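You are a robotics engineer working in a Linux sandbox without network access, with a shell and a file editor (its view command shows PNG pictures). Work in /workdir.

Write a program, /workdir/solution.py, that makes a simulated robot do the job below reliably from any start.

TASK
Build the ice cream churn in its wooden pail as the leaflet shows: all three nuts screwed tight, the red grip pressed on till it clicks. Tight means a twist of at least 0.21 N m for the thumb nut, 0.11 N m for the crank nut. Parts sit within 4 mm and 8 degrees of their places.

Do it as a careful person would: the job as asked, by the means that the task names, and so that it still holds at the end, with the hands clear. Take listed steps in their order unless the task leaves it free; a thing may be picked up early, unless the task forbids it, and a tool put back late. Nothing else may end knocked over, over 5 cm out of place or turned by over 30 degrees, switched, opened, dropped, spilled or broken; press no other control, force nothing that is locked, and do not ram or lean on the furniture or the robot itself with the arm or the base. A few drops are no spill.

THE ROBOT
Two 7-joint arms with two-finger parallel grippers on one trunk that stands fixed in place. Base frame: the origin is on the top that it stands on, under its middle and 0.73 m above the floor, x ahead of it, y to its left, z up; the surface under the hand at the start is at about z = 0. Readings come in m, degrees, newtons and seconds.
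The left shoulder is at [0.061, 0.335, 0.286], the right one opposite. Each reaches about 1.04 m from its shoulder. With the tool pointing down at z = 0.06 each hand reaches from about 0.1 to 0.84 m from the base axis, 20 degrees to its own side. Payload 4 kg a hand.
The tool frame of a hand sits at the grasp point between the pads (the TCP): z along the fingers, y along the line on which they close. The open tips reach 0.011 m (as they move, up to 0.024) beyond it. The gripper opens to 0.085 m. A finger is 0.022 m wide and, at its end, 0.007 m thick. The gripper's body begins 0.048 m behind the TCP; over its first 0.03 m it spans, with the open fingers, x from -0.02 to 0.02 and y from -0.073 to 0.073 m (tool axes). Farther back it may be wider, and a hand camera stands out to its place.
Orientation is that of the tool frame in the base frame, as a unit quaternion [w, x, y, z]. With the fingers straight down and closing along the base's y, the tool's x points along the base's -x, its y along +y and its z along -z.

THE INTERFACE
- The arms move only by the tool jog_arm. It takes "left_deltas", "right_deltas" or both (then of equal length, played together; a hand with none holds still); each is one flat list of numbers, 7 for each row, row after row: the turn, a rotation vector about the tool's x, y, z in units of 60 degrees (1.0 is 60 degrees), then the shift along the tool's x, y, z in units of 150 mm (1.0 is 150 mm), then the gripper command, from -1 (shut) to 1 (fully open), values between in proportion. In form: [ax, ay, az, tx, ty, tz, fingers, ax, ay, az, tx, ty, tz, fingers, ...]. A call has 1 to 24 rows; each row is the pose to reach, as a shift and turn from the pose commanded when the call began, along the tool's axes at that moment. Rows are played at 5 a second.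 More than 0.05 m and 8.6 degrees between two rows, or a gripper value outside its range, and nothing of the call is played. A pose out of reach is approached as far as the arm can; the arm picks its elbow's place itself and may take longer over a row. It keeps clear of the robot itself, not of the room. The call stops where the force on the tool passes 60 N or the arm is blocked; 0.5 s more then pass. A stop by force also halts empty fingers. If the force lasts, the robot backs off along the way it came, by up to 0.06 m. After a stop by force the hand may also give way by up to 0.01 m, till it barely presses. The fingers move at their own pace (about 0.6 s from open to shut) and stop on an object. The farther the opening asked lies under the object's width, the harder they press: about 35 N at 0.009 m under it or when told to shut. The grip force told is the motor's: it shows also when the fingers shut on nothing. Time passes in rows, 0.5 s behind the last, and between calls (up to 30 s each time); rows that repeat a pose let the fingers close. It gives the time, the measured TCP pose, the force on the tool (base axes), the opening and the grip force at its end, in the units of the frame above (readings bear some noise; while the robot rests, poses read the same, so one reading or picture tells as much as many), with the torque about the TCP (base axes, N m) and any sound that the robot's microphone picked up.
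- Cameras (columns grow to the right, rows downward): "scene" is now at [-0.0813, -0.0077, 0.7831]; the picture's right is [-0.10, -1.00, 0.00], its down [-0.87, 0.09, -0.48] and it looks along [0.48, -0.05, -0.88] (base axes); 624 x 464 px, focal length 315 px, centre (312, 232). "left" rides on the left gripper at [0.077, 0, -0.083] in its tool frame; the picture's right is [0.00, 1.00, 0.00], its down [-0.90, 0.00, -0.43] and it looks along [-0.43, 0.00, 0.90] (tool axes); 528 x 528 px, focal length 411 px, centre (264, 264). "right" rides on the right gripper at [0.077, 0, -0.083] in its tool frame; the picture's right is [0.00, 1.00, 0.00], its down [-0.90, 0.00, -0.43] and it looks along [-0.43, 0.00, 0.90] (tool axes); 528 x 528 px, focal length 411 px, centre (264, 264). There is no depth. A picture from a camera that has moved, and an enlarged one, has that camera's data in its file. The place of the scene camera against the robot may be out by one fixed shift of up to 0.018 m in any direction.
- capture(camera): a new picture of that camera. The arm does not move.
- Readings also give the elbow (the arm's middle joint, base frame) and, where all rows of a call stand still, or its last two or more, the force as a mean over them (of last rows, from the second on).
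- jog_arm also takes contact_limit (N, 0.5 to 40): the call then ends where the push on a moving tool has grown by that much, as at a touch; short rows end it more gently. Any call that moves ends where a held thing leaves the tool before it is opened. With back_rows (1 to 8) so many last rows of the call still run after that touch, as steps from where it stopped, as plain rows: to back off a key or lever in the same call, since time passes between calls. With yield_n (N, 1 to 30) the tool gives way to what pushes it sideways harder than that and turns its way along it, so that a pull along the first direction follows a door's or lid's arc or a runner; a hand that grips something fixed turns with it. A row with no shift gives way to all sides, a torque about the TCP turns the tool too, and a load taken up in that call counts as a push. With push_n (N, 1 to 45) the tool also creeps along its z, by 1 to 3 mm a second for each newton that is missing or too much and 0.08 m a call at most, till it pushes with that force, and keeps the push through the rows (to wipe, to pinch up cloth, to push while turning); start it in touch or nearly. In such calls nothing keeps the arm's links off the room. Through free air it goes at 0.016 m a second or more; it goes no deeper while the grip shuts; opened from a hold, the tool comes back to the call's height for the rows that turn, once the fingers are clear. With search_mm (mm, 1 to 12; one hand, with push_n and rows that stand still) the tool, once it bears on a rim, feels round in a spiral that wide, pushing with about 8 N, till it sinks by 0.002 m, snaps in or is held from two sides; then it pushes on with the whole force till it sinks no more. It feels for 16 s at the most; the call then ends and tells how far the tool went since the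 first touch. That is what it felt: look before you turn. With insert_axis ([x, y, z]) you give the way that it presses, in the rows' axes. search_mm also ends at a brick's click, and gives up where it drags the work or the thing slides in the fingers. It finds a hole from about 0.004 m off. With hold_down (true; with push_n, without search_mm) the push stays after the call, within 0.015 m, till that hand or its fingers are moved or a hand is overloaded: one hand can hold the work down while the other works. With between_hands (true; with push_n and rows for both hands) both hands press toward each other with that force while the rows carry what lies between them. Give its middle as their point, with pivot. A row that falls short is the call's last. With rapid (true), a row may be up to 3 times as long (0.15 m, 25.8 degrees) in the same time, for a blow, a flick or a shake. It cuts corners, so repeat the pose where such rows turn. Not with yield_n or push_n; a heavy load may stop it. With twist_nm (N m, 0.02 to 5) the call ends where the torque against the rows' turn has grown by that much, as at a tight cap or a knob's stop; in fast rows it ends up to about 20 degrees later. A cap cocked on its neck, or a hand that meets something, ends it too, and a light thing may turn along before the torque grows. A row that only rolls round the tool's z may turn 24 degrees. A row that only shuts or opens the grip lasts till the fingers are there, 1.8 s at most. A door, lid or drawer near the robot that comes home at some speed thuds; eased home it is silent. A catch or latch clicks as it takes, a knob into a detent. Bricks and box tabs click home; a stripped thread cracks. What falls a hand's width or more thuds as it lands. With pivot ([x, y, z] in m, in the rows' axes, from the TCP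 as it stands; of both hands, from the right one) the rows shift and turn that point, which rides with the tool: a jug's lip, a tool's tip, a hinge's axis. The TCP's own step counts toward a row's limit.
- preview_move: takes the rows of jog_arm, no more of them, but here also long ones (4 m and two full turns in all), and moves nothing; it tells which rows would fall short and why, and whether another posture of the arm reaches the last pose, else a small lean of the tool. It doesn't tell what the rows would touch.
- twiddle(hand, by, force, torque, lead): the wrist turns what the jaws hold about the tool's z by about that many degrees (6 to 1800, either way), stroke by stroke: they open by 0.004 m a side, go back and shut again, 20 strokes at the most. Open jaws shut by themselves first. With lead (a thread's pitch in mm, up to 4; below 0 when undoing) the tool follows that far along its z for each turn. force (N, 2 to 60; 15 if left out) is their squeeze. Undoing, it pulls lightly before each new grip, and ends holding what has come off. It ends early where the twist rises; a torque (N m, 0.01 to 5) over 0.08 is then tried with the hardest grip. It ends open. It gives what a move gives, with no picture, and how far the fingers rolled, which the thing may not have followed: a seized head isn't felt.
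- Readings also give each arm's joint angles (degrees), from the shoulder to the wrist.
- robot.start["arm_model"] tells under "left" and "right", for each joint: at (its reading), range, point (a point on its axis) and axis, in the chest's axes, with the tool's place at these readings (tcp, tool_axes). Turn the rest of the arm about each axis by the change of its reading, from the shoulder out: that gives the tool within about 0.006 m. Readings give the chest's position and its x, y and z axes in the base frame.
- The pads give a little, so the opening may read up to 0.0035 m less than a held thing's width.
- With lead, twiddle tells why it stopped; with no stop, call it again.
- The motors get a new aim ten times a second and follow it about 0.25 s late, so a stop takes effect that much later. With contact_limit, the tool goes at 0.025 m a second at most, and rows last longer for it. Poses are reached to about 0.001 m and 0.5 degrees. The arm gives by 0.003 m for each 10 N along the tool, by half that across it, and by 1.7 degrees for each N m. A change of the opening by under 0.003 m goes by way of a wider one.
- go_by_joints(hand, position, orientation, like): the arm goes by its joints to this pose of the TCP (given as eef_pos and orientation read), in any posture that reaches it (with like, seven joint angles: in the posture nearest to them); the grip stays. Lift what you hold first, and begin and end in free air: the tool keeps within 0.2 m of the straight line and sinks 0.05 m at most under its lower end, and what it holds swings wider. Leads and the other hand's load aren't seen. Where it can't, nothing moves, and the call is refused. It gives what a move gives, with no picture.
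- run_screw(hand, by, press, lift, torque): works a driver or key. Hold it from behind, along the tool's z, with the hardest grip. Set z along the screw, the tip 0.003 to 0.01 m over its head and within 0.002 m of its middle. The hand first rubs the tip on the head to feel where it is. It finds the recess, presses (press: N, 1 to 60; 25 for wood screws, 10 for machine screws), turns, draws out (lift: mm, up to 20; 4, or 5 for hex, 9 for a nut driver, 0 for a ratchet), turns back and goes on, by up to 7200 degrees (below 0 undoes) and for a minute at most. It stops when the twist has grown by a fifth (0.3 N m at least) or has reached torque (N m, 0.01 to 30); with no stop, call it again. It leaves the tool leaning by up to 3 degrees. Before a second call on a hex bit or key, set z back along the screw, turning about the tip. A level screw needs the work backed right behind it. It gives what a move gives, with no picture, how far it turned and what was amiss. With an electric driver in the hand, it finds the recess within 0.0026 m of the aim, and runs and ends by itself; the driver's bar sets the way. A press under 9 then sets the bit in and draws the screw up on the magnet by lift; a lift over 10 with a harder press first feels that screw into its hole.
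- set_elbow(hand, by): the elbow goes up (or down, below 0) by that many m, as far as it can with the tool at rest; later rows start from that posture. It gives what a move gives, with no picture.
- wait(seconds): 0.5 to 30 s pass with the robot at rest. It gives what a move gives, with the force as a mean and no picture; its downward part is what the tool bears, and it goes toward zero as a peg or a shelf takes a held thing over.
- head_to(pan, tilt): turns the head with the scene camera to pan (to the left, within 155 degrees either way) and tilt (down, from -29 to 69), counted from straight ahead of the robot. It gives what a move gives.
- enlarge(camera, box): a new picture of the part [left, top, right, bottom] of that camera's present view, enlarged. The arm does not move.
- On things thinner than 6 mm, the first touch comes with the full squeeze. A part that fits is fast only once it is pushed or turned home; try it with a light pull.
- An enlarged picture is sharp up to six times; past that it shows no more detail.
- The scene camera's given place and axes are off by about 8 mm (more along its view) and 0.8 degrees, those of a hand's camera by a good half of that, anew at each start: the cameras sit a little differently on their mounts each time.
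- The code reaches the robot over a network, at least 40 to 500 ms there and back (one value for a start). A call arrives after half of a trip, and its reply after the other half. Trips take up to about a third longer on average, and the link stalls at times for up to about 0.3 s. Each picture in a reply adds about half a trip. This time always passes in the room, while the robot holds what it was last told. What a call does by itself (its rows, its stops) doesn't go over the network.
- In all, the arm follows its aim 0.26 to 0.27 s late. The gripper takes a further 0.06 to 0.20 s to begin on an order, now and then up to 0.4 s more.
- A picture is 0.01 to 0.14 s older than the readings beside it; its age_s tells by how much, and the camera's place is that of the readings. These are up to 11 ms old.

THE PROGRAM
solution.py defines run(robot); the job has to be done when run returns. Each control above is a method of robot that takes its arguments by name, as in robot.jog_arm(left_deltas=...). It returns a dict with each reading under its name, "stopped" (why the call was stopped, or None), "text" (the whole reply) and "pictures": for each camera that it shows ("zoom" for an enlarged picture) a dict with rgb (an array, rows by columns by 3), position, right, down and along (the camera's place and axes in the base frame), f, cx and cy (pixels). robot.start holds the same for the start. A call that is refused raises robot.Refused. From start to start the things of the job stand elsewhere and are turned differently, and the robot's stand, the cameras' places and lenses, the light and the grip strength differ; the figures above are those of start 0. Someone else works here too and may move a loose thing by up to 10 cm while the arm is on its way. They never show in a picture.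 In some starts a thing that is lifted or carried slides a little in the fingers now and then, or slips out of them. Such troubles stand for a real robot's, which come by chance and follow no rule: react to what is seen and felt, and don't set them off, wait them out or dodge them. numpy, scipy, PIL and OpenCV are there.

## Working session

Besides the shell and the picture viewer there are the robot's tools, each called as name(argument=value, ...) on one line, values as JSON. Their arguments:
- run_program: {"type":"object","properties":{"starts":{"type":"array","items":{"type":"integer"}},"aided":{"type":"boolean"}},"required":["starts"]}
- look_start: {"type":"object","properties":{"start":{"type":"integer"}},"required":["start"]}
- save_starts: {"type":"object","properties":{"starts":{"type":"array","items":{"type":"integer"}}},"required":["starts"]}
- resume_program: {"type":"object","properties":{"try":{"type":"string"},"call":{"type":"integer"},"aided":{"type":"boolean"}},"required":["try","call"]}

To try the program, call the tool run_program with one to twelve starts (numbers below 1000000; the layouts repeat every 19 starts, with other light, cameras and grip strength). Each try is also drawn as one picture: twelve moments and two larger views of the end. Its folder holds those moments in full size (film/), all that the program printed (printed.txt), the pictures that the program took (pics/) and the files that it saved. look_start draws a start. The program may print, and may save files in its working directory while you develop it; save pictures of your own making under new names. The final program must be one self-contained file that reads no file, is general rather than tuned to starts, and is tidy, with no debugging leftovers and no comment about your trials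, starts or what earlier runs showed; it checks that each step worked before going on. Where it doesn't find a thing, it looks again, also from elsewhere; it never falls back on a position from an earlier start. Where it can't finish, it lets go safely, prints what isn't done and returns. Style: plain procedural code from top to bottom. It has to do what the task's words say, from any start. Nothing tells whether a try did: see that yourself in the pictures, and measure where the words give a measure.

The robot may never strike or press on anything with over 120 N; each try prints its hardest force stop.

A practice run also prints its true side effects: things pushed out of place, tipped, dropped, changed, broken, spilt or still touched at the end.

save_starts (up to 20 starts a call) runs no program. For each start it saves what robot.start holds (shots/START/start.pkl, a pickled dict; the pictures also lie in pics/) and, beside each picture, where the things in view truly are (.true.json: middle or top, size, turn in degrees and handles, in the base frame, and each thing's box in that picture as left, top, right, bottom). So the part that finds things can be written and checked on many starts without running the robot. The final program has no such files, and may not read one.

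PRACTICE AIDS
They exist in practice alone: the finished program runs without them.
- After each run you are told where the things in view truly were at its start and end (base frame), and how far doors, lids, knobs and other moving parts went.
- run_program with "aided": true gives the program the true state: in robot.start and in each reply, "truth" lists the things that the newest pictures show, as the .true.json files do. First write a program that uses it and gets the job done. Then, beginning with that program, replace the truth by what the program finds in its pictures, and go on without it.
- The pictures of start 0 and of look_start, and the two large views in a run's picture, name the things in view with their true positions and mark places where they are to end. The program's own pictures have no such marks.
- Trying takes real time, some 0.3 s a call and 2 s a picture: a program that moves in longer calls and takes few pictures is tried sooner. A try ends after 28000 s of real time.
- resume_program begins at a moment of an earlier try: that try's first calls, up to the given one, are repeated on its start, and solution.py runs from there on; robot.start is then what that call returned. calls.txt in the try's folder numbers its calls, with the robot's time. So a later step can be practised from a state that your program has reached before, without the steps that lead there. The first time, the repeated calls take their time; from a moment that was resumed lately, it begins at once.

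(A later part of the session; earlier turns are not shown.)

```bash
cd /workdir && cat src/a_head.py src/b_parts.py src/c_geom.py
```

```text
"""Builds the ice cream churn in its pail, step by step as the leaflet shows.

Lengths are in metres and angles in degrees. A pose is a 4 x 4 matrix in the base frame.
"""
import collections
import functools
import itertools

import cv2
import numpy as np
from scipy.ndimage import gaussian_filter
from scipy.optimize import least_squares
from scipy.spatial import ConvexHull
from scipy.spatial.transform import Rotation

# ---------------------------------------------------------------- poses

UP = np.array([0.0, 0.0, 1.0])


def pose(position=(0, 0, 0), yaw=0.0, pitch=0.0, roll=0.0):
    T = np.eye(4)
    T[:3, :3] = Rotation.from_euler("ZYX", [yaw, pitch, roll], degrees=True).as_matrix()
    T[:3, 3] = position
    return T


def twist(x):
    """The pose made of the shift x[:3] and the rotation vector x[3:] (radians)."""
    T = np.eye(4)
    T[:3, :3] = Rotation.from_rotvec(x[3:6]).as_matrix()
    T[:3, 3] = x[:3]
    return T


def inverse(T):
    return np.linalg.inv(T)


def apply(T, points):
    return np.asarray(points, float) @ T[:3, :3].T + T[:3, 3]


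def shifted(T, by):
    out = T.copy()
    out[:3, 3] += by
    return out


def raised(T, height):
    return shifted(T, height * UP)


def norm(v):
    return np.linalg.norm(v, axis=-1)


def wrap(angle, period=360.0):
    return (angle + period / 2) % period - period / 2


def bearing(v):
    return float(np.degrees(np.arctan2(v[1], v[0])))


def yaw_of(T):
    return bearing(T[:3, 0])


def tilt_of(T):
    return float(np.degrees(np.arccos(np.clip(T[2, 2], -1, 1))))


def turn_between(A, B):
    return float(np.degrees(Rotation.from_matrix(A[:3, :3].T @ B[:3, :3]).magnitude()))


def apart(A, B):
    return float(norm(A[:3, 3] - B[:3, 3]))


# ---------------------------------------------------------------- the parts
# Sizes are written in millimetres. A part's frame is at the middle of its foot, z up.
# show names the edges that pictures are expected to have: top, bottom, sides, hole's top, hole's low end.


def box(x, y, length, width, z0, z1, show="tbs"):
    return dict(kind="box", x=x / 1e3, y=y / 1e3, a=length / 2e3, b=width / 2e3, z0=z0 / 1e3, z1=z1 / 1e3, show=show)


def drum(x, y, across, z0, z1, show="tbs", bore=0.0, top=None):
    return dict(kind="drum", x=x / 1e3, y=y / 1e3, r=across / 2e3, top=(top or across) / 2e3, bore=bore / 2e3,
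                z0=z0 / 1e3, z1=z1 / 1e3, show=show)


PAIL = [drum(0, 0, 179.5, 0, 92, "th", bore=162), drum(0, 0, 170, 0, 12, ""), drum(0, 0, 107, 12, 26, "thl", bore=100)]
for side in (-1, 1):
    PAIL += [box(101 * side, 0, 23, 37.3, 0, 149.8), drum(101 * side, 0, 7.8, 149.8, 177, "bs"),
             drum(101 * side, 0, 7.8, 177, 178.3, "t", top=5.8)]
DASHER = [drum(0, 0, 14, 8, 154, "ts"), box(0, 0, 11, 7, 154, 170.5, "sb"), drum(0, 0, 5.6, 170.5, 184.5, "s"),
          drum(0, 0, 5.6, 184.5, 186, "t", top=4), box(0, 0, 10, 90, 0, 8.3),
          box(0, 0, 38, 10, 65, 74, "t"), box(0, 0, 38, 10, 0, 16, "")]
for side in (-1, 1):
    DASHER += [box(31.7 * side, 0, 25.8, 14, 64.5, 74.5), box(31.7 * side, 0, 25.8, 14, 0, 16.5, "ts")]
SHAPES = {
    "pail": PAIL,
    "pack": [box(0, 0, 44.6, 20.6, 0, 90), drum(0, 0, 14, 90, 95)],
    "can": [drum(0, 0, 96.6, 0, 108.3, "tbsh", bore=93), drum(0, 0, 93, 0, 4, "t")],
    "dasher": DASHER,
    "holder": [box(0, 0, 48, 80, 0, 28.3)],
    "slat": [box(0, 0, 19.7, 4.2, 0, 92)],
    "lid": [drum(0, 0, 106, 0, 11), drum(0, 0, 29.7, 11, 27, "tbsh", bore=15.5)],
    "bridge": [box(0, 0, 240, 37.7, 0, 15), drum(0, 0, 21.4, 15, 15, "t"),
               drum(101, 0, 9.4, 15, 15, "t"), drum(-101, 0, 9.4, 15, 15, "t")],
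    "thumb nut": [drum(0, 0, 28.9, 5.8, 18.2, "tbsh", bore=9), drum(0, 0, 16, 0, 5.8, "", bore=9)],
    "bush": [drum(0, 0, 29.9, 12.7, 19, "tbsh", bore=15), drum(0, 0, 18, 0, 12.7, "bs", bore=15)],
    "crank": [box(0, 0, 27.8, 25.7, 0, 15.5), box(43.6, 0, 59.4, 17.5, 0, 9), box(0, 0, 12, 8, 15.5, 15.5, "t"),
              drum(62, 0, 7.9, 9, 45, "bs"), drum(62, 0, 7.9, 45, 46, "t", top=5.5)],
    "crank nut": [drum(0, 0, 27.4, 5.8, 18.8), drum(0, 0, 26, 18.8, 21.8, "t", top=22),
                  drum(0, 0, 22, 21.8, 24, "", top=11), drum(0, 0, 16, 0, 5.8, "")],
    "grip": [drum(0, 0, 17.3, 0, 24, "bs", top=24), drum(0, 0, 24, 24, 37.3, "ts"),
             drum(0, 0, 24, 37.3, 42.7, "ts", top=20), drum(0, 0, 20, 42.7, 45.8, "", top=10)],
    "rack": [box(0, 0, 192, 48.5, 0, 33)] + [box(x, 0, 3, 10, 33, 101, "s") for x in range(-80, 81, 32)],
    "mould": [drum(0, 0, 23, 0, 50, "bs", top=36), drum(0, 0, 42, 50, 53, "t"), drum(0, 0, 38, 53, 76, "tsh", bore=32)],
}


def reach_of_tips(gap):
    """How far the fingertips lie beyond the TCP at this opening."""
    return 0.024 - 0.0572 * (0.9945 - np.sqrt(1 - (gap / 0.1144 - 0.1045) ** 2))


def hand_solids(gap):
    """The gripper and wrist in the tool frame; the pads come first."""
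    g, t = gap * 500, reach_of_tips(gap) * 1000
    solids = [box(0, side * (g + 3.5), 22, 7, t - 38, t) for side in (-1, 1)]
    for side in (-1, 1):
        elbow = 48 - 0.35 * g
        solids += [box(0, side * (g + 11), 22, 8, t - 40, t - 6), box(0, side * (g + 19.5), 36, 33, t - 58, t - 39),
                   box(0, side * (g + 3 + elbow / 2), 38, elbow, -50, t - 58)]
    return solids + [box(0, 0, 40, 128 + 0.6 * g, -104, -48), drum(0, 0, 78, -260, -103),
                     box(-45, 0, 23, 40, -121, -85), box(82, 0, 37, 27, -121, -86), box(50, 0, 30, 12, -128, -104),
                     box(55, 0, 50, 96, -173, -145)]


# ---------------------------------------------------------------- solids: edges, hiding, distance


def edges_of(solids, eye, spacing):
    """Points on the creases and outlines of the solids as seen from eye, with their directions."""
    points, tangents = [np.zeros((0, 3))], [np.zeros((0, 3))]

    def line(a, b):
        a, b = np.array(a, float), np.array(b, float)
        n = int(norm(b - a) / spacing) + 1
        points.append(a + np.outer(0.08 + 0.84 * (np.arange(n) + 0.5) / n, b - a))
        tangents.append(np.tile((b - a) / norm(b - a), (n, 1)))

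    def circle(x, y, r, z):
        a = np.linspace(0, 2 * np.pi, 4 * max(4, int(1.6 * r / spacing)), endpoint=False)
        points.append(np.c_[x + r * np.cos(a), y + r * np.sin(a), z + 0 * a])
        tangents.append(np.c_[-np.sin(a), np.cos(a), 0 * a])

    for s in solids:
        x, y, z0, z1, show = s["x"], s["y"], s["z0"], s["z1"], s["show"]
        if s["kind"] == "box":
            corners = [(x + i * s["a"], y + j * s["b"]) for i, j in ((1, 1), (-1, 1), (-1, -1), (1, -1))]
            for p, q in zip(corners, corners[1:] + corners[:1]):
                for letter, a, b in (("t", (*p, z1), (*q, z1)), ("b", (*p, z0), (*q, z0)), ("s", (*p, z0), (*p, z1))):
                    if letter in show:
                        line(a, b)
            continue
        for letter, r, z in (("t", s["top"], z1), ("b", s["r"], z0), ("h", s["bore"], z1), ("l", s["bore"], z0)):
            if letter in show:
                circle(x, y, r, z)
        away = np.hypot(eye[0] - x, eye[1] - y)
        r_eye = s["r"] + (s["top"] - s["r"]) * (eye[2] - z0) / max(z1 - z0, 1e-9)
        if "s" in show and away > abs(r_eye):
            for side in (-1, 1):
                a = np.arctan2(eye[1] - y, eye[0] - x) + side * np.arccos(r_eye / away)
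                line((x + s["r"] * np.cos(a), y + s["r"] * np.sin(a), z0),
                     (x + s["top"] * np.cos(a), y + s["top"] * np.sin(a), z1))
    return np.vstack(points), np.vstack(tangents)


def corners_of(s):
    """Points whose hull is the solid."""
    if s["kind"] == "box":
        return np.array([(s["x"] + i * s["a"], s["y"] + j * s["b"], z)
                         for i in (-1, 1) for j in (-1, 1) for z in (s["z0"], s["z1"])])
    return np.array([(s["x"] + r * np.cos(a), s["y"] + r * np.sin(a), z)
                     for a in np.arange(20) * np.pi / 10 for r, z in ((s["r"], s["z0"]), (s["top"], s["z1"]))])


def hidden_by(solids, points, eye, grow=-0.0002):
    """Which of the points have one of the solids between them and the eye."""
    ray = eye - points
    ray = np.where(np.abs(ray) < 1e-9, 1e-9, ray)
    hidden = np.zeros(len(points), bool)

    def slab(axis, low, high):
        a, b = (low - grow - points[:, axis]) / ray[:, axis], (high + grow - points[:, axis]) / ray[:, axis]
        return np.minimum(a, b), np.maximum(a, b)

    def column(x, y, r):
        px, py = points[:, 0] - x, points[:, 1] - y
        a = ray[:, 0] ** 2 + ray[:, 1] ** 2
        b = (px * ray[:, 0] + py * ray[:, 1]) / a
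        root = np.sqrt(np.maximum(b * b - (px * px + py * py - r * r) / a, 0))
        return -b - root, -b + root

    for s in solids:
        if s["z1"] == s["z0"]:
            continue
        if s["kind"] == "box":
            spans = [slab(0, s["x"] - s["a"], s["x"] + s["a"]), slab(1, s["y"] - s["b"], s["y"] + s["b"])]
        else:
            spans = [column(s["x"], s["y"], min(s["r"], s["top"]) + grow)]
        spans.append(slab(2, s["z0"], s["z1"]))
        enter = np.maximum(np.max([span[0] for span in spans], axis=0), 0)
        leave = np.minimum(np.min([span[1] for span in spans], axis=0), 1)
        through = leave > enter + 1e-7
        if s.get("bore"):
            a, b = column(s["x"], s["y"], s["bore"] - grow)
            through &= (enter < a) | (leave > b)
        hidden |= through
    return hidden


def distance_to(solids, points):
    """How far each point is from the nearest solid; below zero inside one."""
    best = np.full(len(points), np.inf)
    for s in solids:
        dx, dy = np.abs(points[:, 0] - s["x"]), np.abs(points[:, 1] - s["y"])
        dz = np.maximum(s["z0"] - points[:, 2], points[:, 2] - s["z1"])
        if s["kind"] == "box":
            d = np.array([dx - s["a"], dy - s["b"], dz])
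        else:
            r = np.hypot(dx, dy)
            d = np.array([np.maximum(r - max(s["r"], s["top"]), s["bore"] - r if s["bore"] else -1.0), dz])
        best = np.minimum(best, np.sqrt((np.maximum(d, 0) ** 2).sum(0)) + np.minimum(d.max(0), 0))
    return best
```

```bash
cd /workdir && cat src/d_fit.py src/e_robot.py
```

```text
# ---------------------------------------------------------------- fitting a shape to the edges in pictures

CLEAR_EDGE = 0.02


def project(view, points):
    """Pixel places and depths of points; a pixel's middle is at a whole number."""
    p = (np.asarray(points, float) - view["pose"][:3, 3]) @ view["pose"][:3, :3]
    depth = np.maximum(p[..., 2], 1e-3)
    return p[..., :2] / depth[..., None] * view["f"] + view["centre"], p[..., 2]


def rays_of(view, pixels):
    p = (np.asarray(pixels, float) - view["centre"]) / view["f"]
    return np.concatenate([p, np.ones(p.shape[:-1] + (1,))], axis=-1) @ view["pose"][:3, :3].T


def on_level(view, pixels, height):
    """Where the rays through the pixels meet a level plane."""
    eye, ray = view["pose"][:3, 3], rays_of(view, pixels)
    return eye + ray * ((height - eye[2]) / np.minimum(ray[..., 2:], -1e-3))


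def in_frame(view, pixels, border=2):
    h, w = view["rgb"].shape[:2]
    return (pixels >= border).all(-1) & (pixels[..., 0] < w - 1 - border) & (pixels[..., 1] < h - 1 - border)


def sample(image, pixels):
    flat = np.ascontiguousarray(pixels, np.float32).reshape(-1, 2)
    padded = np.pad(flat, ((0, 1024 - len(flat) % 1024), (0, 0))).reshape(-1, 1024, 2)
    out = cv2.remap(image, padded, None, cv2.INTER_LINEAR, borderMode=cv2.BORDER_REPLICATE)
    return out.reshape((-1,) + image.shape[2:])[:len(flat)].reshape(pixels.shape[:-1] + image.shape[2:])


def smooth(view, blur):
    """The picture with its dark tones lifted, blurred by about that many pixels."""
    blur = float(min((0.7, 1.2, 2.0, 3.5, 6.0), key=lambda b: abs(np.log(b / blur))))
    if blur not in view["cache"]:
        view["cache"][blur] = cv2.GaussianBlur(np.sqrt(view["rgb"].astype(np.float32) / 255 + 0.02), (0, 0), blur)
    return view["cache"][blur], blur


def unhidden(view, points, blockers):
    """Which points are in the picture and behind neither the fingers nor one of the blockers."""
    pixels, depth = project(view, points)
    keep = in_frame(view, pixels) & (depth > 0.02)
    for solids, T in list(blockers) + view["fingers"]:
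        if keep.any():
            back = inverse(T)
            keep[keep] = ~hidden_by(solids, apply(back, points[keep]), apply(back, view["pose"][:3, 3]), 0.0005)
    return keep


def visible_edges(view, solids, T, blockers, spacing, along=None):
    """Edge points in the shape's own frame that this view can see, and their directions; with along, only that way."""
    eye = apply(inverse(T), view["pose"][:3, 3])
    points, tangents = edges_of(solids, eye, spacing)
    keep = ~hidden_by(solids, points, eye) & unhidden(view, apply(T, points), blockers)
    if along is not None:
        keep &= np.abs(tangents @ T[:3, :3].T @ along) > 0.6
    return points[keep], tangents[keep]


def edge_normals(view, T, points, tangents):
    pixels, depth = project(view, apply(T, points))
    along = project(view, apply(T, points + 1e-4 * tangents))[0] - pixels
    along /= np.maximum(norm(along), 1e-9)[:, None]
    return pixels, np.c_[-along[:, 1], along[:, 0]], depth / view["f"]


def find_edges(view, pixels, normals, reach):
    """The nearest clear edge across each point, within reach pixels: its offset and its strength."""
    image, blur = smooth(view, max(reach / 6, 0.4 * view["zoom"], 0.7))
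    step = max(0.5, reach / 12)
    count = int(np.ceil(reach / step)) + 1
    offsets = np.arange(-count - 1, count + 2) * step
    across = pixels[:, None] + offsets[None, :, None] * normals[:, None]
    along = np.c_[normals[:, 1], -normals[:, 0]][:, None] * 1.5 * blur
    profile = sum(sample(image, across + k * along) for k in (-1, 0, 1)) / 3
    slope = norm(profile[:, 2:] - profile[:, :-2]) / (2 * step) * (blur + 0.5)
    inner, offsets = slope[:, 1:-1], offsets[2:-2]
    peaks = np.where((inner >= slope[:, :-2]) & (inner > slope[:, 2:]), inner, 0)
    best = np.argmax(np.sqrt(peaks) * np.exp(-(offsets / reach) ** 2), axis=1)
    rows = np.arange(len(pixels))
    a, b, c = slope[rows, best], slope[rows, best + 1], slope[rows, best + 2]
    return offsets[best] + step * np.clip(0.5 * (a - c) / np.minimum(a - 2 * b + c, -1e-9), -1, 1), peaks[rows, best]


def edge_misses(view, T, points, tangents, reach):
    """For each edge point: how far off the picture's edge is, the spread allowed, its weight, and the way across."""
    pixels, normals, size = edge_normals(view, T, points, tangents)
    span = max(reach / np.median(size), 1.5)
    offset, strength = find_edges(view, pixels, normals, span)
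    across = np.c_[normals, -(normals * (pixels - view["centre"])).sum(1) / view["f"]] @ view["pose"][:3, :3].T
    return np.c_[offset * size, 0.4 * span * size, np.minimum(strength / CLEAR_EDGE, 1) ** 2], across


def slopes_in(frame, places, across):
    """How the places move across their edges for a shift along and a turn about each axis of the frame."""
    local = across @ frame[:3, :3]
    return np.c_[local, np.cross(apply(inverse(frame), places), local)]


def robust_step(slopes, misses, spread, moved):
    """The change that best removes the misses, paying no heed to stray edges; and the share that it suits."""
    miss, scale, weight = misses.T
    change = np.zeros(len(spread))
    for k in range(8):
        w = weight / scale ** 2 / (1 + ((miss - slopes @ change) / scale / (3 if k < 2 else 1)) ** 2) ** 2 / 4
        change = np.linalg.solve(slopes.T @ (slopes * w[:, None]) + np.diag(spread ** -2.0),
                                 slopes.T @ (w * miss) - moved / spread ** 2)
    return change, float(np.mean(np.sqrt(weight) * (np.abs(miss - slopes @ change) < 2 * scale)))


def fit(views, solids, T, free, reaches, blockers=(), spacing=0.002, frame=None, along=None):
    """Moves the shape till its edges lie on those in the pictures.

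    free gives the expected error of T along and about the axes of frame, or the shape's own (0 where it is known).
    Returns the pose and the share of the visible edge points that an edge in the picture bears out.
    """
    axes = np.flatnonzero(free)
    frame = T if frame is None else frame
    offset, moved, support = inverse(frame) @ T, np.zeros(6), 0.0
    for reach in reaches:
        seen = [(view, *visible_edges(view, solids, T, blockers, spacing, along)) for view in views]
        seen = [entry for entry in seen if len(entry[1]) >= 6]
        if not seen:
            return T, 0.0
        for _ in range(2):
            found = [edge_misses(view, T, points, tangents, reach) for view, points, tangents in seen]
            misses, across = (np.vstack(column) for column in zip(*found))
            slopes = slopes_in(frame @ twist(moved), apply(T, np.vstack([points for _, points, _ in seen])), across)
            change, support = robust_step(slopes[:, axes], misses, np.array(free, float)[axes], moved[axes])
            moved[axes] += change
            T = frame @ twist(moved) @ offset
    return T, support


# ---------------------------------------------------------------- the robot

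HANDS = ("right", "left")
FULL_GAP = 0.0854
POINTING_DOWN = pose(pitch=180)
CAMERA_MOUNT = pose((0.0771, 0, -0.0836), pitch=-25.5) @ pose(yaw=90)
TRUNK = [drum(0, 0, 104, 0, 90), box(-18, 0, 190, 54, 85, 127)]
POLE = np.array([[-0.244 * (z - 0.09), 0, z, 0.02 if z < 0.72 else 0.11] for z in np.arange(0.1, 0.85, 0.03)])

rig = {}
world = {}


class Trouble(Exception):
    """A step did not work; the caller may look again and repeat it."""


def call(name, **arguments):
    try:
        reply = getattr(rig["robot"], name)(**arguments)
    except rig["robot"].Refused as refusal:
        raise Trouble(f"{name} was refused: {refusal}")
    if "left_eef_pos" in reply:
        rig["now"] = reply
    world["clicked"] |= "snap" in reply["text"]
    trace(name, arguments, reply)  #DBG
    return reply


def reading(hand, name):
    return np.array(rig["now"][hand + "_" + name], float)


def read_pose(hand):
    w, x, y, z = reading(hand, "orientation")
    T = pose(reading(hand, "eef_pos"))
    T[:3, :3] = Rotation.from_quat([x, y, z, w]).as_matrix()
    return T


def tool(hand):
    """The tool's pose, as the hand's camera last bore it out."""
    return read_pose(hand) @ rig["trim"][hand]


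def gap_of(hand):
    return float(reading(hand, "finger_gap"))


def blend(A, B, share):
    """The pose that share of the way from A to B."""
    spin = Rotation.from_matrix(A[:3, :3].T @ B[:3, :3]).as_rotvec()
    return shifted(A @ twist(np.r_[0, 0, 0, spin * share]), (B - A)[:3, 3] * share)


def aim_of(hand):
    """The pose that the arm is told to hold. Each move ends a little off it, so one reading counts in part."""
    told, seen = rig["aim"][hand], tool(hand)
    if told is None or apart(told, seen) > 0.002 or turn_between(told, seen) > 1:
        return seen
    return blend(told, seen, 0.4)


def jog(hand, targets, gap=None, step=0.045, turn=8.0, rest=0, **options):
    """Moves the tool in straight lines through the poses; gap is the opening asked of the fingers."""
    if gap is not None:
        rig["gap"][hand] = gap
    fingers = float(np.clip(2 * rig["gap"][hand] / FULL_GAP - 1, -1, 1))
    origin = last = aim_of(hand)
    way = []
    for target in targets:
        count = max(1, int(np.ceil(apart(last, target) / step)), int(np.ceil(turn_between(last, target) / turn)))
        way += [blend(last, target, k / count) for k in range(1, count + 1)]
        last = target
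    way += [last] * rest
    while True:
        rows = [inverse(origin) @ T for T in way[:24]]
        flat = [float(v) for T in rows for v in
                (*Rotation.from_matrix(T[:3, :3]).as_rotvec(degrees=True) / 60, *T[:3, 3] / 0.15, fingers)]
        reply = call("jog_arm", **{hand + "_deltas": np.round(flat, 6).tolist()}, **options)
        if len(way) <= 24 or reply["stopped"]:
            break
        origin, way = way[23], way[24:]
    if targets:
        rig["aim"][hand] = None if reply["stopped"] or {"push_n", "yield_n"} & set(options) else last
    return reply


def set_fingers(hand, gap):
    return jog(hand, [], gap, rest=1)


def learn_arms(start):
    chest = np.array(start["chest position"])
    rig["arm"] = {}
    for hand in HANDS:
        model = start["arm_model"][hand]
        points = np.array(model["point"]) + chest
        shoulder = np.r_[points[0, :2], points[1, 2]]
        rig["arm"][hand] = dict(shoulder=shoulder, sense=np.sign(model["axis"][0][2]), limits=np.array(model["range"]),
                                lengths=norm(np.diff([points[1], points[3], points[5], model["tcp"] + chest], axis=0)))


def about(axis, angle):
    c, s = np.cos(np.radians(angle)), np.sin(np.radians(angle))
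    return np.array([[c, -s, 0], [s, c, 0], [0, 0, 1]] if axis == "z" else [[c, 0, s], [0, 1, 0], [-s, 0, c]])


def zyz_angles(R):
    """The turns about z, y and z that make up R, with the last kept within a quarter turn."""
    last = wrap(np.degrees(np.arctan2(R[2, 1], -R[2, 0])), 180) if np.hypot(R[2, 0], R[2, 1]) > 1e-6 else 0.0
    R = R @ about("z", -last)
    return np.degrees(np.arctan2(-R[0, 1], R[1, 1])), np.degrees(np.arctan2(-R[2, 0], R[2, 2])), last


def forward(hand, q):
    """The tool's pose and the places of shoulder, elbow and wrist at these joint angles."""
    arm = rig["arm"][hand]
    k = arm["sense"]
    R, joints = about("z", k * q[0]), [arm["shoulder"]]
    for length, bend, roll in zip(arm["lengths"], q[1::2], q[2::2]):
        R = R @ about("y", bend) @ about("z", -k * roll)
        joints.append(joints[-1] + length * R[:, 2])
    T = np.eye(4)
    T[:3, :3], T[:3, 3] = R @ about("z", 180), joints[3]
    return T, np.array(joints[:3])


def joints_for(hand, T, swivel=0.0):
    """Joint angles that reach T with the elbow up, swung out by swivel; None if there are none."""
    arm = rig["arm"][hand]
    upper, fore, wrist_to_tcp = arm["lengths"]
    line = T[:3, 3] - wrist_to_tcp * T[:3, 2] - arm["shoulder"]
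    span = norm(line)
    if not upper - fore < span < upper + fore:
        return None
    bend = np.degrees(np.arccos((span ** 2 - upper ** 2 - fore ** 2) / (2 * upper * fore)))
    lift = np.degrees(np.arccos((span ** 2 + upper ** 2 - fore ** 2) / (2 * upper * span)))
    R = (about("z", bearing(line)) @ about("y", np.degrees(np.arccos(line[2] / span))) @ about("z", swivel)
         @ about("y", -lift))
    a1, a2, a3 = zyz_angles(R)
    a7, a6, a5 = zyz_angles(((R @ about("y", bend)).T @ T[:3, :3] @ about("z", 180)).T)
    k = arm["sense"]
    return np.array([k * a1, a2, -k * a3, bend, k * a5, -a6, k * a7])


def joint_room(hand, q):
    """How many degrees the tightest joint is from the end of its travel."""
    limits = rig["arm"][hand]["limits"] + np.array([[0, 0]] * 3 + [[10, 2.5]] + [[0, 0]] * 3)
    return float(min((q - limits[:, 0]).min(), (limits[:, 1] - q).min()))


def arm_balls(hand, q):
    """Balls (x, y, z, radius) that cover the upper arm, the forearm and the wrist."""
    T, (shoulder, elbow, wrist) = forward(hand, q)
    links = ((shoulder, elbow, 9, 0.06), (elbow, wrist, 8, 0.052), (wrist, T[:3, 3] - 0.24 * T[:3, 2], 2, 0.045))
    return np.vstack([np.c_[np.linspace(a, b, n), np.full(n, r)] for a, b, n, r in links])


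def column_of(hand):
    x, y, z = rig["arm"][hand]["shoulder"] * 1000
    return [drum(x, y, 98, 0, z), drum(x, y, 120, z - 55, z + 50)]


def other(hand):
    return HANDS[1 - HANDS.index(hand)]


# ---------------------------------------------------------------- pictures


def camera_pose(picture):
    u, _, vt = np.linalg.svd(np.c_[picture["right"], picture["down"], picture["along"]])
    T = pose(picture["position"])
    T[:3, :3] = u @ vt
    return T


def take(camera, window=None):
    """A new picture, or an enlarged part of one, with its camera's true pose."""
    if window is None:
        picture = call("capture", camera=camera)["pictures"][camera]
    else:
        picture = call("enlarge", camera=camera, box=[int(v) for v in window])["pictures"]["zoom"]
    given = camera_pose(picture)
    view = dict(camera=camera, rgb=np.asarray(picture["rgb"], np.uint8), given=given, pose=given @ rig["mount"][camera],
                f=picture["f"], centre=np.array([picture["cx"], picture["cy"]]) - 0.5, cache={}, fingers=[],
                zoom=picture["f"] / rig["lens"][camera]["f"])
    if camera in HANDS:
        view["tool"] = given @ inverse(CAMERA_MOUNT)
        view["fingers"] = [(hand_solids(gap_of(camera))[:9], view["tool"])]
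        rig["trim"][camera] = inverse(read_pose(camera)) @ view["tool"]
        if rig["held"][camera]:
            rig["held"][camera]["T"] = view["tool"] @ rig["held"][camera]["in_hand"]
    keep_view(view)  #DBG
    return view


def eye_of(hand, T, gap=None):
    """The view, without a picture, that the hand's camera has with the tool at T; with a gap, past the fingers."""
    fingers = [] if gap is None else [(hand_solids(gap)[:9], T)]
    return dict(rig["lens"][hand], pose=T @ CAMERA_MOUNT @ rig["mount"][hand], fingers=fingers)


def take_close(hand, points):
    """A picture of the hand's camera, enlarged as far as it keeps these points in."""
    eye = eye_of(hand, tool(hand))
    pixels = project(eye, points)[0]
    full = eye["rgb"].shape[0]
    low, high = np.clip(pixels.min(0) - 6, 0, full), np.clip(pixels.max(0) + 6, 0, full)
    size = int(max((high - low).max(), full / 4))
    if size > 0.85 * full:
        return take(hand)
    corner = np.clip((low + high - size) // 2, 0, full - size)
    return take(hand, [*corner, *(corner + size)])


def connect(robot):
    start = robot.start
    rig.clear()
    rig.update(robot=robot, now=start, gap={}, aim=dict.fromkeys(HANDS), trim={}, mount={}, lens={}, held={},
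               grey={}, dice=np.random.default_rng(0))
    world.update(things=[], views=[], clicked=False)
    for camera, picture in start["pictures"].items():
        rig["lens"][camera] = dict(f=picture["f"], centre=np.array([picture["cx"], picture["cy"]]) - 0.5,
                                   rgb=np.asarray(picture["rgb"]))
        rig["mount"][camera] = np.eye(4)
    for hand in HANDS:
        rig["gap"][hand], rig["trim"][hand], rig["held"][hand] = FULL_GAP, np.eye(4), None
    learn_arms(start)
```

```bash
cd /workdir && cat src/f_move.py src/h_survey.py
```

```text
# ---------------------------------------------------------------- keeping clear of things


def skin_of(solids, spacing=0.004):
    """Points along all edges of the solids, with further rings up the round ones."""
    whole = [dict(s, show="tbsh" if s.get("bore") else "tbs") for s in solids if s["z1"] > s["z0"]]
    rings = [dict(s, z1=z, show="t") for s in whole if s["kind"] == "drum" for z in np.arange(s["z0"], s["z1"], 0.012)[1:]]
    return edges_of(whole + rings, np.array([9.0, 0, 0]), spacing)[0]


def new_thing(kind, T, state="loose", solids=None):
    skin = skin_of(solids, 0.1) if solids else skin_of(SHAPES[kind])
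    solids = solids or SHAPES[kind]
    middle = (skin.min(0) + skin.max(0)) / 2
    return dict(kind=kind, T=T, state=state, on=None, solids=solids, skin=skin, middle=middle,
                size=norm(skin - middle).max())


def set_pose(thing, T):
    """Gives the thing a new pose, and takes along all that sits on it."""
    for rider in world["things"]:
        if rider["on"] is thing:
            set_pose(rider, T @ inverse(thing["T"]) @ rider["T"])
    thing["T"] = T


def things(kind=None, state=None):
    return [t for t in world["things"] if kind in (None, t["kind"]) and state in (None, t["state"])]


def middle_of(thing):
    return apply(thing["T"], thing["middle"])


def standing(*but):
    """All things that stand in a known place, but for those named."""
    return [t for t in world["things"] if t["state"] not in ("held", "lost") and not any(t is b for b in but)]


def hand_shape(gap):
    key = round(gap, 3)
    if key not in rig.setdefault("shapes", {}):
        solids = hand_solids(key)
        rig["shapes"][key] = solids, np.vstack([skin_of(solids[:4], 0.005), skin_of(solids[4:], 0.014)])
    return rig["shapes"][key]


def room_of(solids, skin, T, others, limit):
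    """How far a shape at T stays from the other things, up to limit."""
    points = apply(T, skin)
    low, high = points.min(0) - limit, points.max(0) + limit
    room, near = limit, [np.zeros((0, 3))]
    for thing in others:
        middle = middle_of(thing)
        if norm(np.clip(middle, low, high) - middle) < thing["size"]:
            close = points[norm(points - middle) < thing["size"] + limit]
            if len(close):
                room = min(room, distance_to(thing["solids"], apply(inverse(thing["T"]), close)).min())
                near.append(apply(thing["T"], thing["skin"]))
    near = np.vstack(near)
    near = near[((near > low) & (near < high)).all(1)]
    return min(room, distance_to(solids, apply(inverse(T), near)).min()) if len(near) else room


def hand_room(T, gap, others, limit=0.02):
    solids, skin = hand_shape(gap)
    return min(room_of(solids, skin, T, others, limit), apply(T, skin)[:, 2].min() + 0.004)


def balls_of(hand, q):
    """Balls (x, y, z, radius) that cover the arm with its hand."""
    grip = apply(forward(hand, q)[0], [(0, 0, -0.02), (0.02, 0, -0.09), (0.02, 0, -0.16)])
    return np.vstack([arm_balls(hand, q), np.c_[grip, (0.06, 0.085, 0.075)]])


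def between(a, b):
    return (norm(a[:, None, :3] - b[:, :3]) - a[:, 3:] - b[:, 3]).min()


def arm_room(hand, q, gap):
    """How far the arm and its hand stay from the robot's fixed parts and each other, and the arm from all things."""
    balls, T = arm_balls(hand, q), forward(hand, q)[0]
    skin = apply(T, hand_shape(gap)[1][::3])
    skin = np.c_[skin, np.zeros(len(skin))]
    whole = np.vstack([balls, skin])
    rooms = [between(whole, POLE), between(skin, balls[:7]), distance_to(column_of(hand), skin).min(),
             (distance_to(TRUNK + column_of(other(hand)), whole) - whole[:, 3]).min(), balls[2:, 2].min() - 0.06]
    rooms += [(distance_to(t["solids"], apply(inverse(t["T"]), balls[2:, :3])) - balls[2:, 3]).min()
              for t in standing() if t["size"] > 0.06]
    return min(rooms)


def posture_for(hand, poses, gap):
    """The easiest swivel of the elbow with which the arm takes all these poses, and its cost; or None."""
    for swivel in (0, -25, 25, -50, 50):
        qs = [joints_for(hand, T, swivel) for T in poses]
        if any(q is None for q in qs):
            return None
        slack = min(joint_room(hand, q) for q in qs)
        if slack > 4 and np.ptp(qs, axis=0)[:6].max() < 90 and np.ptp(qs, axis=0)[6] < 200:
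            room = min(arm_room(hand, q, gap) for q in qs)
            if room > 0.012:
                return swivel, abs(swivel) / 20 + max(0, 20 - slack) / 6 + max(0, 0.05 - room) * 60
    return None


# ---------------------------------------------------------------- going from place to place

FOLDED = (0.19, 0.44)


def rooms_at(hand, q):
    """The tool's place at these joint angles, and how far arm, hand and load then stay from all else."""
    held, others, T = rig["held"][hand], standing(), forward(hand, q)[0]
    gap, far_arm = max(gap_of(hand), rig["gap"][hand]), balls_of(other(hand), reading(other(hand), "joint angles"))
    rooms = [arm_room(hand, q, gap) + 0.008, hand_room(T, gap, others), between(balls_of(hand, q), far_arm) + 0.008]
    if held:
        at = T @ held["in_hand"]
        load = apply(at, held["skin"][::3])
        rooms += [room_of(held["solids"], held["skin"], at, others, 0.02), load[:, 2].min(),
                  distance_to(TRUNK + column_of("left") + column_of("right"), load).min()]
    return T[:3, 3], np.array(rooms)


def sweep_is_clear(hand, a, b, ends):
    """Whether all stays clear while the joints run evenly from a to b. Near a tight end less room will do."""
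    count = 2 + int(np.abs(b - a)[:6].max() / 2.5 + abs(b - a)[6] / 10)
    for k in sorted(range(1, count + 1), key=lambda k: -(k & -k)):
        place, rooms = rooms_at(hand, a + (b - a) * k / count)
        least = np.min([tight - 0.002 + 0.1 * norm(place - end) for end, tight in ends], axis=0)
        if (rooms < np.minimum(least, 0.015)).any():
            return False
    return True


def folded_pose(hand, direction, radius=FOLDED[0], height=FOLDED[1], roll=0.0):
    x, y, _ = rig["arm"][hand]["shoulder"]
    T = pose((x, y, height), direction) @ pose((radius, 0, 0))
    return T @ pose(yaw=180 + roll) @ POINTING_DOWN


def ways_off(hand, q):
    """Postures that lead away from q: straight up, then drawn in, then at random with growing strides."""
    T, dice = forward(hand, q)[0], rig["dice"]
    for height in (0.06, 0.14, 0.24):
        yield joints_for(hand, raised(T, height))
    for radius in (0.3, FOLDED[0]):
        yield joints_for(hand, folded_pose(hand, bearing(T[:3, 3] - rig["arm"][hand]["shoulder"]), radius))
    for stride in np.linspace(0.2, 1, 150):
        spread = stride * np.array([0.15, 0.15, 0.08, 0.4, 0.4, 1.0])
        yield joints_for(hand, raised(shifted(twist(np.r_[0, 0, 0, dice.normal(0, spread[3:])]) @ shifted(T, -T[:3, 3]),
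                                              T[:3, 3] + dice.normal(0, spread[:3])), 0.15 * stride))


def route_to(hand, T, swivel=0, patience=5):
    """Joint angles to pass through on a clear way to T, found by growing a tree of postures from each end."""
    here, goal = reading(hand, "joint angles"), joints_for(hand, T, swivel)
    if goal is None:
        return None
    ends, trees = [rooms_at(hand, here), rooms_at(hand, goal)], ([[here]], [[goal]])
    if sweep_is_clear(hand, here, goal, ends):
        return [here, goal]

    def join(tree, q):
        nearest = sorted(tree, key=lambda way: np.abs(way[-1] - q)[:6].max() + 20 * len(way))[:4]
        return next((way for way in nearest if sweep_is_clear(hand, way[-1], q, ends)), None)

    for pair in itertools.islice(zip(ways_off(hand, here), ways_off(hand, goal)), patience):
        for side, q in enumerate(pair):
            branch = q is not None and joint_room(hand, q) > 4 and join(trees[side], q)
            if branch:
                trees[side].append(branch + [q])
                rest = join(trees[1 - side], q)
                if rest:
                    return (branch + [q] + rest[::-1])[::1 - 2 * side]
    return None


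def turn_joints(hand, a, b, splits=3):
    """Runs the joints from a to b, in halves where that is far or the robot will not take it at once."""
    T = forward(hand, b)[0]
    x, y, z, w = Rotation.from_matrix(T[:3, :3]).as_quat()
    if np.abs(b - a)[:6].max() < 75:
        try:
            reply = call("go_by_joints", hand=hand, position=T[:3, 3].tolist(), orientation=[w, x, y, z], like=b.tolist())
        except Trouble:
            if not splits:
                raise
            splits -= 1
        else:
            rig["aim"][hand] = T
            if np.abs(reading(hand, "joint angles") - b).max() > 8: say("leg", hand, b.round(), reading(hand, "joint angles").round())  #DBG
            if reply["stopped"]:
                raise Trouble(f"the {hand} arm was stopped on its way: {reply['stopped']}")
            return
    turn_joints(hand, a, (a + b) / 2, splits)
    turn_joints(hand, (a + b) / 2, b, splits)


def travel(hand, T, swivel=0):
    """Takes the hand through free air to T and leaves the arm in its usual posture."""
    stops = route_to(hand, T, swivel, 150)
    if stops is None:
        raise Trouble(f"no clear way for the {hand} hand")
    for a, b in zip(stops, stops[1:]):
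        turn_joints(hand, a, b)
# ---------------------------------------------------------------- looking over the table


def lattice(centre, radius, step, height=0.015):
    line = np.arange(-radius, radius + step, step)
    offsets = np.array([(x, y, 0) for x in line for y in line if np.hypot(x, y) <= radius])
    return offsets + (centre[0], centre[1], height)


def blockers_but(*but):
    """What may hide a thing: the other things and the robot's fixed parts."""
    robot = TRUNK + column_of("left") + column_of("right")
    others = standing(*but) + [t for t in things(state="held") if not any(t is b for b in but)]
    return [(t["solids"], t["T"]) for t in others] + [(robot, np.eye(4))]


def in_sight(view, cells, blockers=()):
    return unhidden(view, cells, blockers) & (norm(cells - view["pose"][:3, 3]) < 0.72)


def go_to_look(hand, cells, need, centre, radius, height=0.33, roll=None):
    """Goes to a pose over the centre, with the wrist near this roll, from which many of the needed cells show."""
    dice, here, options = rig["dice"], reading(hand, "joint angles"), []
    for _ in range(400 if roll is None else 1500):
        spot = pose((*centre[:2], height + 0.07 * dice.random()), 360 * dice.random())
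        T = pose(apply(spot, (radius * dice.random() ** 0.5, 0, 0)), 360 * dice.random(), dice.uniform(-10, 35))
        T = T @ POINTING_DOWN
        q = joints_for(hand, T)
        if q is not None and joint_room(hand, q) > 12 and (roll is None or abs(q[6] - roll) < 20):
            options.append((T, q, 1 / (1 + np.abs(q - here).max() / 400)))
    options.sort(key=lambda o: -o[2] * need @ in_sight(eye_of(hand, o[0]), cells))
    far_arm = balls_of(other(hand), reading(other(hand), "joint angles"))
    options = [(T, q, ease) for T, q, ease in options[:80]
               if min(arm_room(hand, q, FULL_GAP), between(balls_of(hand, q), far_arm)) > 0.04][:40]
    options.sort(key=lambda o: -o[2] * need @ in_sight(eye_of(hand, o[0], gap_of(hand)), cells, blockers_but()))
    for patience in (0, 5):
        for T, _, _ in options[:12]:
            if hand_room(T, FULL_GAP, standing(), 0.04) >= 0.04 and route_to(hand, T, 0, patience):
                return travel(hand, T)
    raise Trouble(f"the {hand} hand has no place to look from")


def cover(hand, centre, radius, reach, count, views=(), rolls=None):
    """New pictures of the table round the centre, most of all where the given views show little of it."""
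    cells, new = lattice(centre, radius, radius / 12), []
    blockers = blockers_but()
    free = np.min([distance_to(solids, apply(inverse(T), cells)) for solids, T in blockers], axis=0) > 0.005
    cells = cells[free & (cells[:, 0] > -0.08)]
    times = sum((in_sight(view, cells, blockers) for view in views), np.zeros(len(cells)))
    for roll in rolls or [None] * count:
        go_to_look(hand, cells, 0.3 ** times, centre, reach, roll=roll)
        new.append(take(hand))
        times += in_sight(new[-1], cells, blockers)
    return new


def round_of_rolls(hand, *rolls):
    """The rolls, beginning on the side where the wrist is now."""
    return rolls if reading(hand, "joint angles")[6] < 0 else rolls[::-1]


def matched_rays(views):
    """Pairs of views with the rays, in each camera's own axes, to spots that both show."""
    sift, pairs = cv2.SIFT_create(2500, contrastThreshold=0.02), []
    for view in views:
        if "spots" not in view["cache"]:
            grey = cv2.normalize(cv2.cvtColor(view["rgb"], cv2.COLOR_RGB2GRAY), None, 0, 255, cv2.NORM_MINMAX)
            spots, marks = sift.detectAndCompute(grey, open_mask(view).astype(np.uint8))
            pixels = np.array([spot.pt for spot in spots]).reshape(-1, 2) - 0.25
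            view["cache"]["spots"] = rays_of(dict(view, pose=np.eye(4)), pixels), marks
    for a, b in itertools.combinations([view for view in views if len(view["cache"]["spots"][0]) > 10], 2):
        (rays_a, marks_a), (rays_b, marks_b) = a["cache"]["spots"], b["cache"]["spots"]
        good = [(m.queryIdx, m.trainIdx) for m, n in cv2.BFMatcher().knnMatch(marks_a, marks_b, 2)
                if m.distance < 0.75 * n.distance]
        if len(good) >= 5:
            pairs.append((a, b, rays_a[np.array(good)[:, 0]], rays_b[np.array(good)[:, 1]]))
    return pairs


def set_mount(hand, mount, views):
    rig["mount"][hand] = mount
    for view in views:
        view["pose"] = view["given"] @ rig["mount"][view["camera"]]


def calibrate_on_spots(hand, views):
    """Finds how the hand's camera sits on its mount, so that rays to the same spot meet. Returns the spots."""
    pairs = matched_rays(views)

    def meet(x):
        out = []
        for a, b, rays_a, rays_b in pairs:
            A, B = (view["given"] @ twist(x) if view["camera"] == hand else view["pose"] for view in (a, b))
            u, v, step = rays_a @ A[:3, :3].T, rays_b @ B[:3, :3].T, B[:3, 3] - A[:3, 3]
            across = np.cross(u, v)
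            depth = (np.cross(step, v) * across).sum(1) / norm(across) ** 2
            out.append(np.c_[across @ step / norm(across), norm(across), depth, A[:3, 3] + u * depth[:, None]])
        return np.vstack(out)

    x, usual = np.zeros(6), np.array([0.005] * 3 + [0.008] * 3)
    for bound in (0.025, 0.005, 0.002, 0.001):
        miss, angle, depth, _, _, z = meet(x).T if pairs else np.zeros((6, 0))
        keep = (np.abs(miss) < bound) & (angle > 0.1) & (depth > 0.1) & (z > -0.05) & (z < 0.3)
        if keep.sum() < 20:
            return np.zeros((0, 3))
        x = least_squares(lambda y: np.r_[meet(y)[keep, 0] / bound * 4, y / usual], x, loss="cauchy", x_scale=usual).x
    set_mount(hand, twist(x), views)
    say("mount", hand, (x[:3] * 1e3).round(2), np.degrees(x[3:]).round(3), keep.sum(), np.median(abs(miss[keep])).round(5))  #DBG
    return meet(x)[keep, 3:]


def calibrate_on_things(hand, views):
    """Settles the camera's mount together with the places of the things, on their edges in all the views."""
    marks = [t for t in standing() if t["kind"] in PARTS and t["kind"] not in ("pack", "slat")]
    spread = np.array([0.003] * 3 + [0.005] * 3 + [0.003, 0.003, 0.02] * len(marks))
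    seen = [(k, view, *visible_edges(view, t["solids"], t["T"], blockers_but(t), 0.003))
            for k, t in enumerate(marks) for view in views]
    seen, moved = [entry for entry in seen if len(entry[2]) >= 10], np.zeros(len(spread))
    for reach in (0.004, 0.003, 0.002, 0.002, 0.001, 0.001, 0.001) if seen else ():
        slopes, misses = [], []
        for k, view, points, tangents in seen:
            T = marks[k]["T"]
            miss, across = edge_misses(view, T, points, tangents, reach)
            rows = np.zeros((len(points), len(spread)))
            rows[:, :6] = -slopes_in(view["pose"], apply(T, points), across)
            rows[:, 6 + 3 * k:9 + 3 * k] = slopes_in(pose(T[:3, 3]), apply(T, points), across)[:, [0, 1, 5]]
            slopes.append(rows)
            misses.append(miss)
        change, support = robust_step(np.vstack(slopes), np.vstack(misses), spread, moved)
        moved += change
        set_mount(hand, rig["mount"][hand] @ twist(change[:6]), views)
        for thing, (dx, dy, turn) in zip(marks, change[6:].reshape(-1, 3)):
            place = thing["T"][:3, 3]
            thing["T"] = pose(place + (dx, dy, 0), np.degrees(turn)) @ shifted(thing["T"], -place)
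    say("mount change", hand, (moved[:3] * 1e3).round(2), np.degrees(moved[3:6]).round(3), len(seen), round(support, 2))  #DBG


def find_leaflets(spots):
    """Leaflets are flat sheets of spots that lean back by 30 degrees; the wall is close behind them."""
    found, spots = [], spots[spots[:, 2] > 0.02]
    for thing in standing():
        spots = spots[distance_to(thing["solids"], apply(inverse(thing["T"]), spots)) > 0.012]
    spots = spots[np.unique(np.round(spots / 0.008), axis=0, return_index=True)[1]]
    while len(spots) > 25:
        best = np.zeros(len(spots), bool), 0
        for yaw in np.arange(-100, 100, 0.5):
            depth = spots @ about("z", yaw)[:, 0] - spots[:, 2] * np.tan(np.radians(30))
            counts, bounds = np.histogram(depth, np.arange(0, 2, 0.003))
            on = np.abs(depth - bounds[np.argmax(counts[1:] + counts[:-1]) + 1]) < 0.004
            best = max(best, (on, yaw), key=lambda b: b[0].sum())
        on, yaw = best
        local = spots @ about("z", yaw)
        along = np.sort(local[on, 1])
        along = max(np.split(along, np.flatnonzero(np.diff(along) > 0.04) + 1), key=len)
        if len(along) < 25 or np.ptp(along) < 0.06 or np.ptp(local[on, 2]) < 0.08:
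            break
        foot = np.median(local[on, 0] - local[on, 2] * np.tan(np.radians(30)))
        T = pose(yaw=yaw) @ pose((foot, (along[0] + along[-1]) / 2, 0))
        sheet = [box(5, 0, 10, 1000 * (np.ptp(along) + 2 * np.clip(0.405 - np.ptp(along), 0, 0.025)), 0, 300)]
        found += [new_thing("leaflet", T @ pose(pitch=30), "fixed", sheet),
                  new_thing("wall", T, "fixed", [box(415, 0, 500, 3000 if not found else 400, -100, 1500)])]
        spots = spots[distance_to(sheet, apply(inverse(T @ pose(pitch=30)), spots)) > 0.02]
        say("leaflet", T[:2, 3], yaw, np.ptp(along).round(3), len(along))  #DBG
    return found


def make_way(hand, postures):
    """Folds the other arm away, unless it is well clear of this one in all these postures."""
    idle, busy = other(hand), np.vstack([balls_of(hand, q) for q in postures])
    now = between(balls_of(idle, reading(idle, "joint angles")), busy)
    if now > 0.13:
        return
    options, side = [], 1 if idle == "left" else -1
    for direction, radius in itertools.product(range(-60, 21 if idle == "left" else 141, 20), (FOLDED[0], 0.32)):
        T = folded_pose(idle, side * direction, radius)
        q = joints_for(idle, T)
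        room = min(between(balls_of(idle, q), busy), 0.16) - (abs(direction) / 90 + 8 * (radius - FOLDED[0])) * 0.012
        if room > now and min(hand_room(T, FULL_GAP, standing(), 0.03), arm_room(idle, q, FULL_GAP)) >= 0.03:
            options.append((room, T))
    for _, T in sorted(options, key=lambda o: -o[0])[:6]:
        if route_to(idle, T, 0):
            return travel(idle, T)


def withdraw(hand):
    """Lifts the hand clear of the work and folds the arm up over its own foot."""
    rise(hand, 0.36 - tool(hand)[2, 3])
    travel(hand, folded_pose(hand, bearing(tool(hand)[:3, 3] - rig["arm"][hand]["shoulder"])))


def rise(hand, height):
    """Moves the hand straight up by that much, or as far as the arm goes."""
    T = aim_of(hand)
    for h in np.arange(height, 0.005, -0.02):
        q = joints_for(hand, raised(T, h))
        if q is not None and joint_room(hand, q) > 2:
            return jog(hand, [raised(T, h)])


def look_closely(hand, points, enlarged=True):
    """Three pictures of the points, with the wrist rolled far each way."""
    views, centre = [], points.mean(0)
    for roll in round_of_rolls(hand, -110, 0, 110):
        go_to_look(hand, points, np.ones(len(points)), centre, 0.22, max(0.24, centre[2] + 0.17), roll)
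        margin = np.vstack([points + offset for offset in 0.025 * np.vstack([np.eye(3), -np.eye(3)])])
        views.append(take_close(hand, margin) if enlarged else take(hand))
    return views


def survey():
    """Calibrates the right hand's camera and finds the parts and what stands near them."""
    hand = "right"
    head = camera_pose(rig["robot"].start["pictures"]["scene"])
    centre = (head[:3, 3] - head[:3, 2] * head[2, 3] / head[2, 2] + tool(hand)[:3, 3]) / 2
    rise(hand, 0.36 - tool(hand)[2, 3])
    withdraw("left")
    views = cover(hand, centre, 0.36, 0.13, 5, rolls=round_of_rolls(hand, -130, -65, 0, 65, 130))
    learn_grey(views, lattice(centre, 0.3, 0.03))
    for radius in (0.45, 0.6, 0.8):
        calibrate_on_spots(hand, views)
        find(["pail"], views, centre, radius)
        if things("pail"):
            break
        views += cover(hand, centre, radius, 0.13, 4, views)
    else:
        raise Trouble("the pail was not found")
    pail = things("pail")[0]
    centre = pail["T"][:3, 3]
    views += look_closely(hand, apply(pail["T"], pail["skin"][::20]), False)
    find_turn(pail, PAIL[3:], views[-3:])
    views += cover(hand, centre, 0.52, 0.3, 6, views)
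    learn_grey(views, lattice(centre, 0.4, 0.03))
    spots = calibrate_on_spots(hand, views)
    find_all(views, centre, 0.56)
    calibrate_on_things(hand, views)
    world["things"] += find_leaflets(spots)
    world.update(views=views, field=np.array([t["T"][:2, 3] for t in world["things"] if t["kind"] in PARTS]))
    rig["calibrated"] = {hand}
    pail["state"] = "placed"
    keep_state("survey")  #DBG
    find_missing(views, centre, 0.6)


def missing_parts():
    return [kind for kind in PARTS if len(things(kind)) < PARTS[kind]]
```

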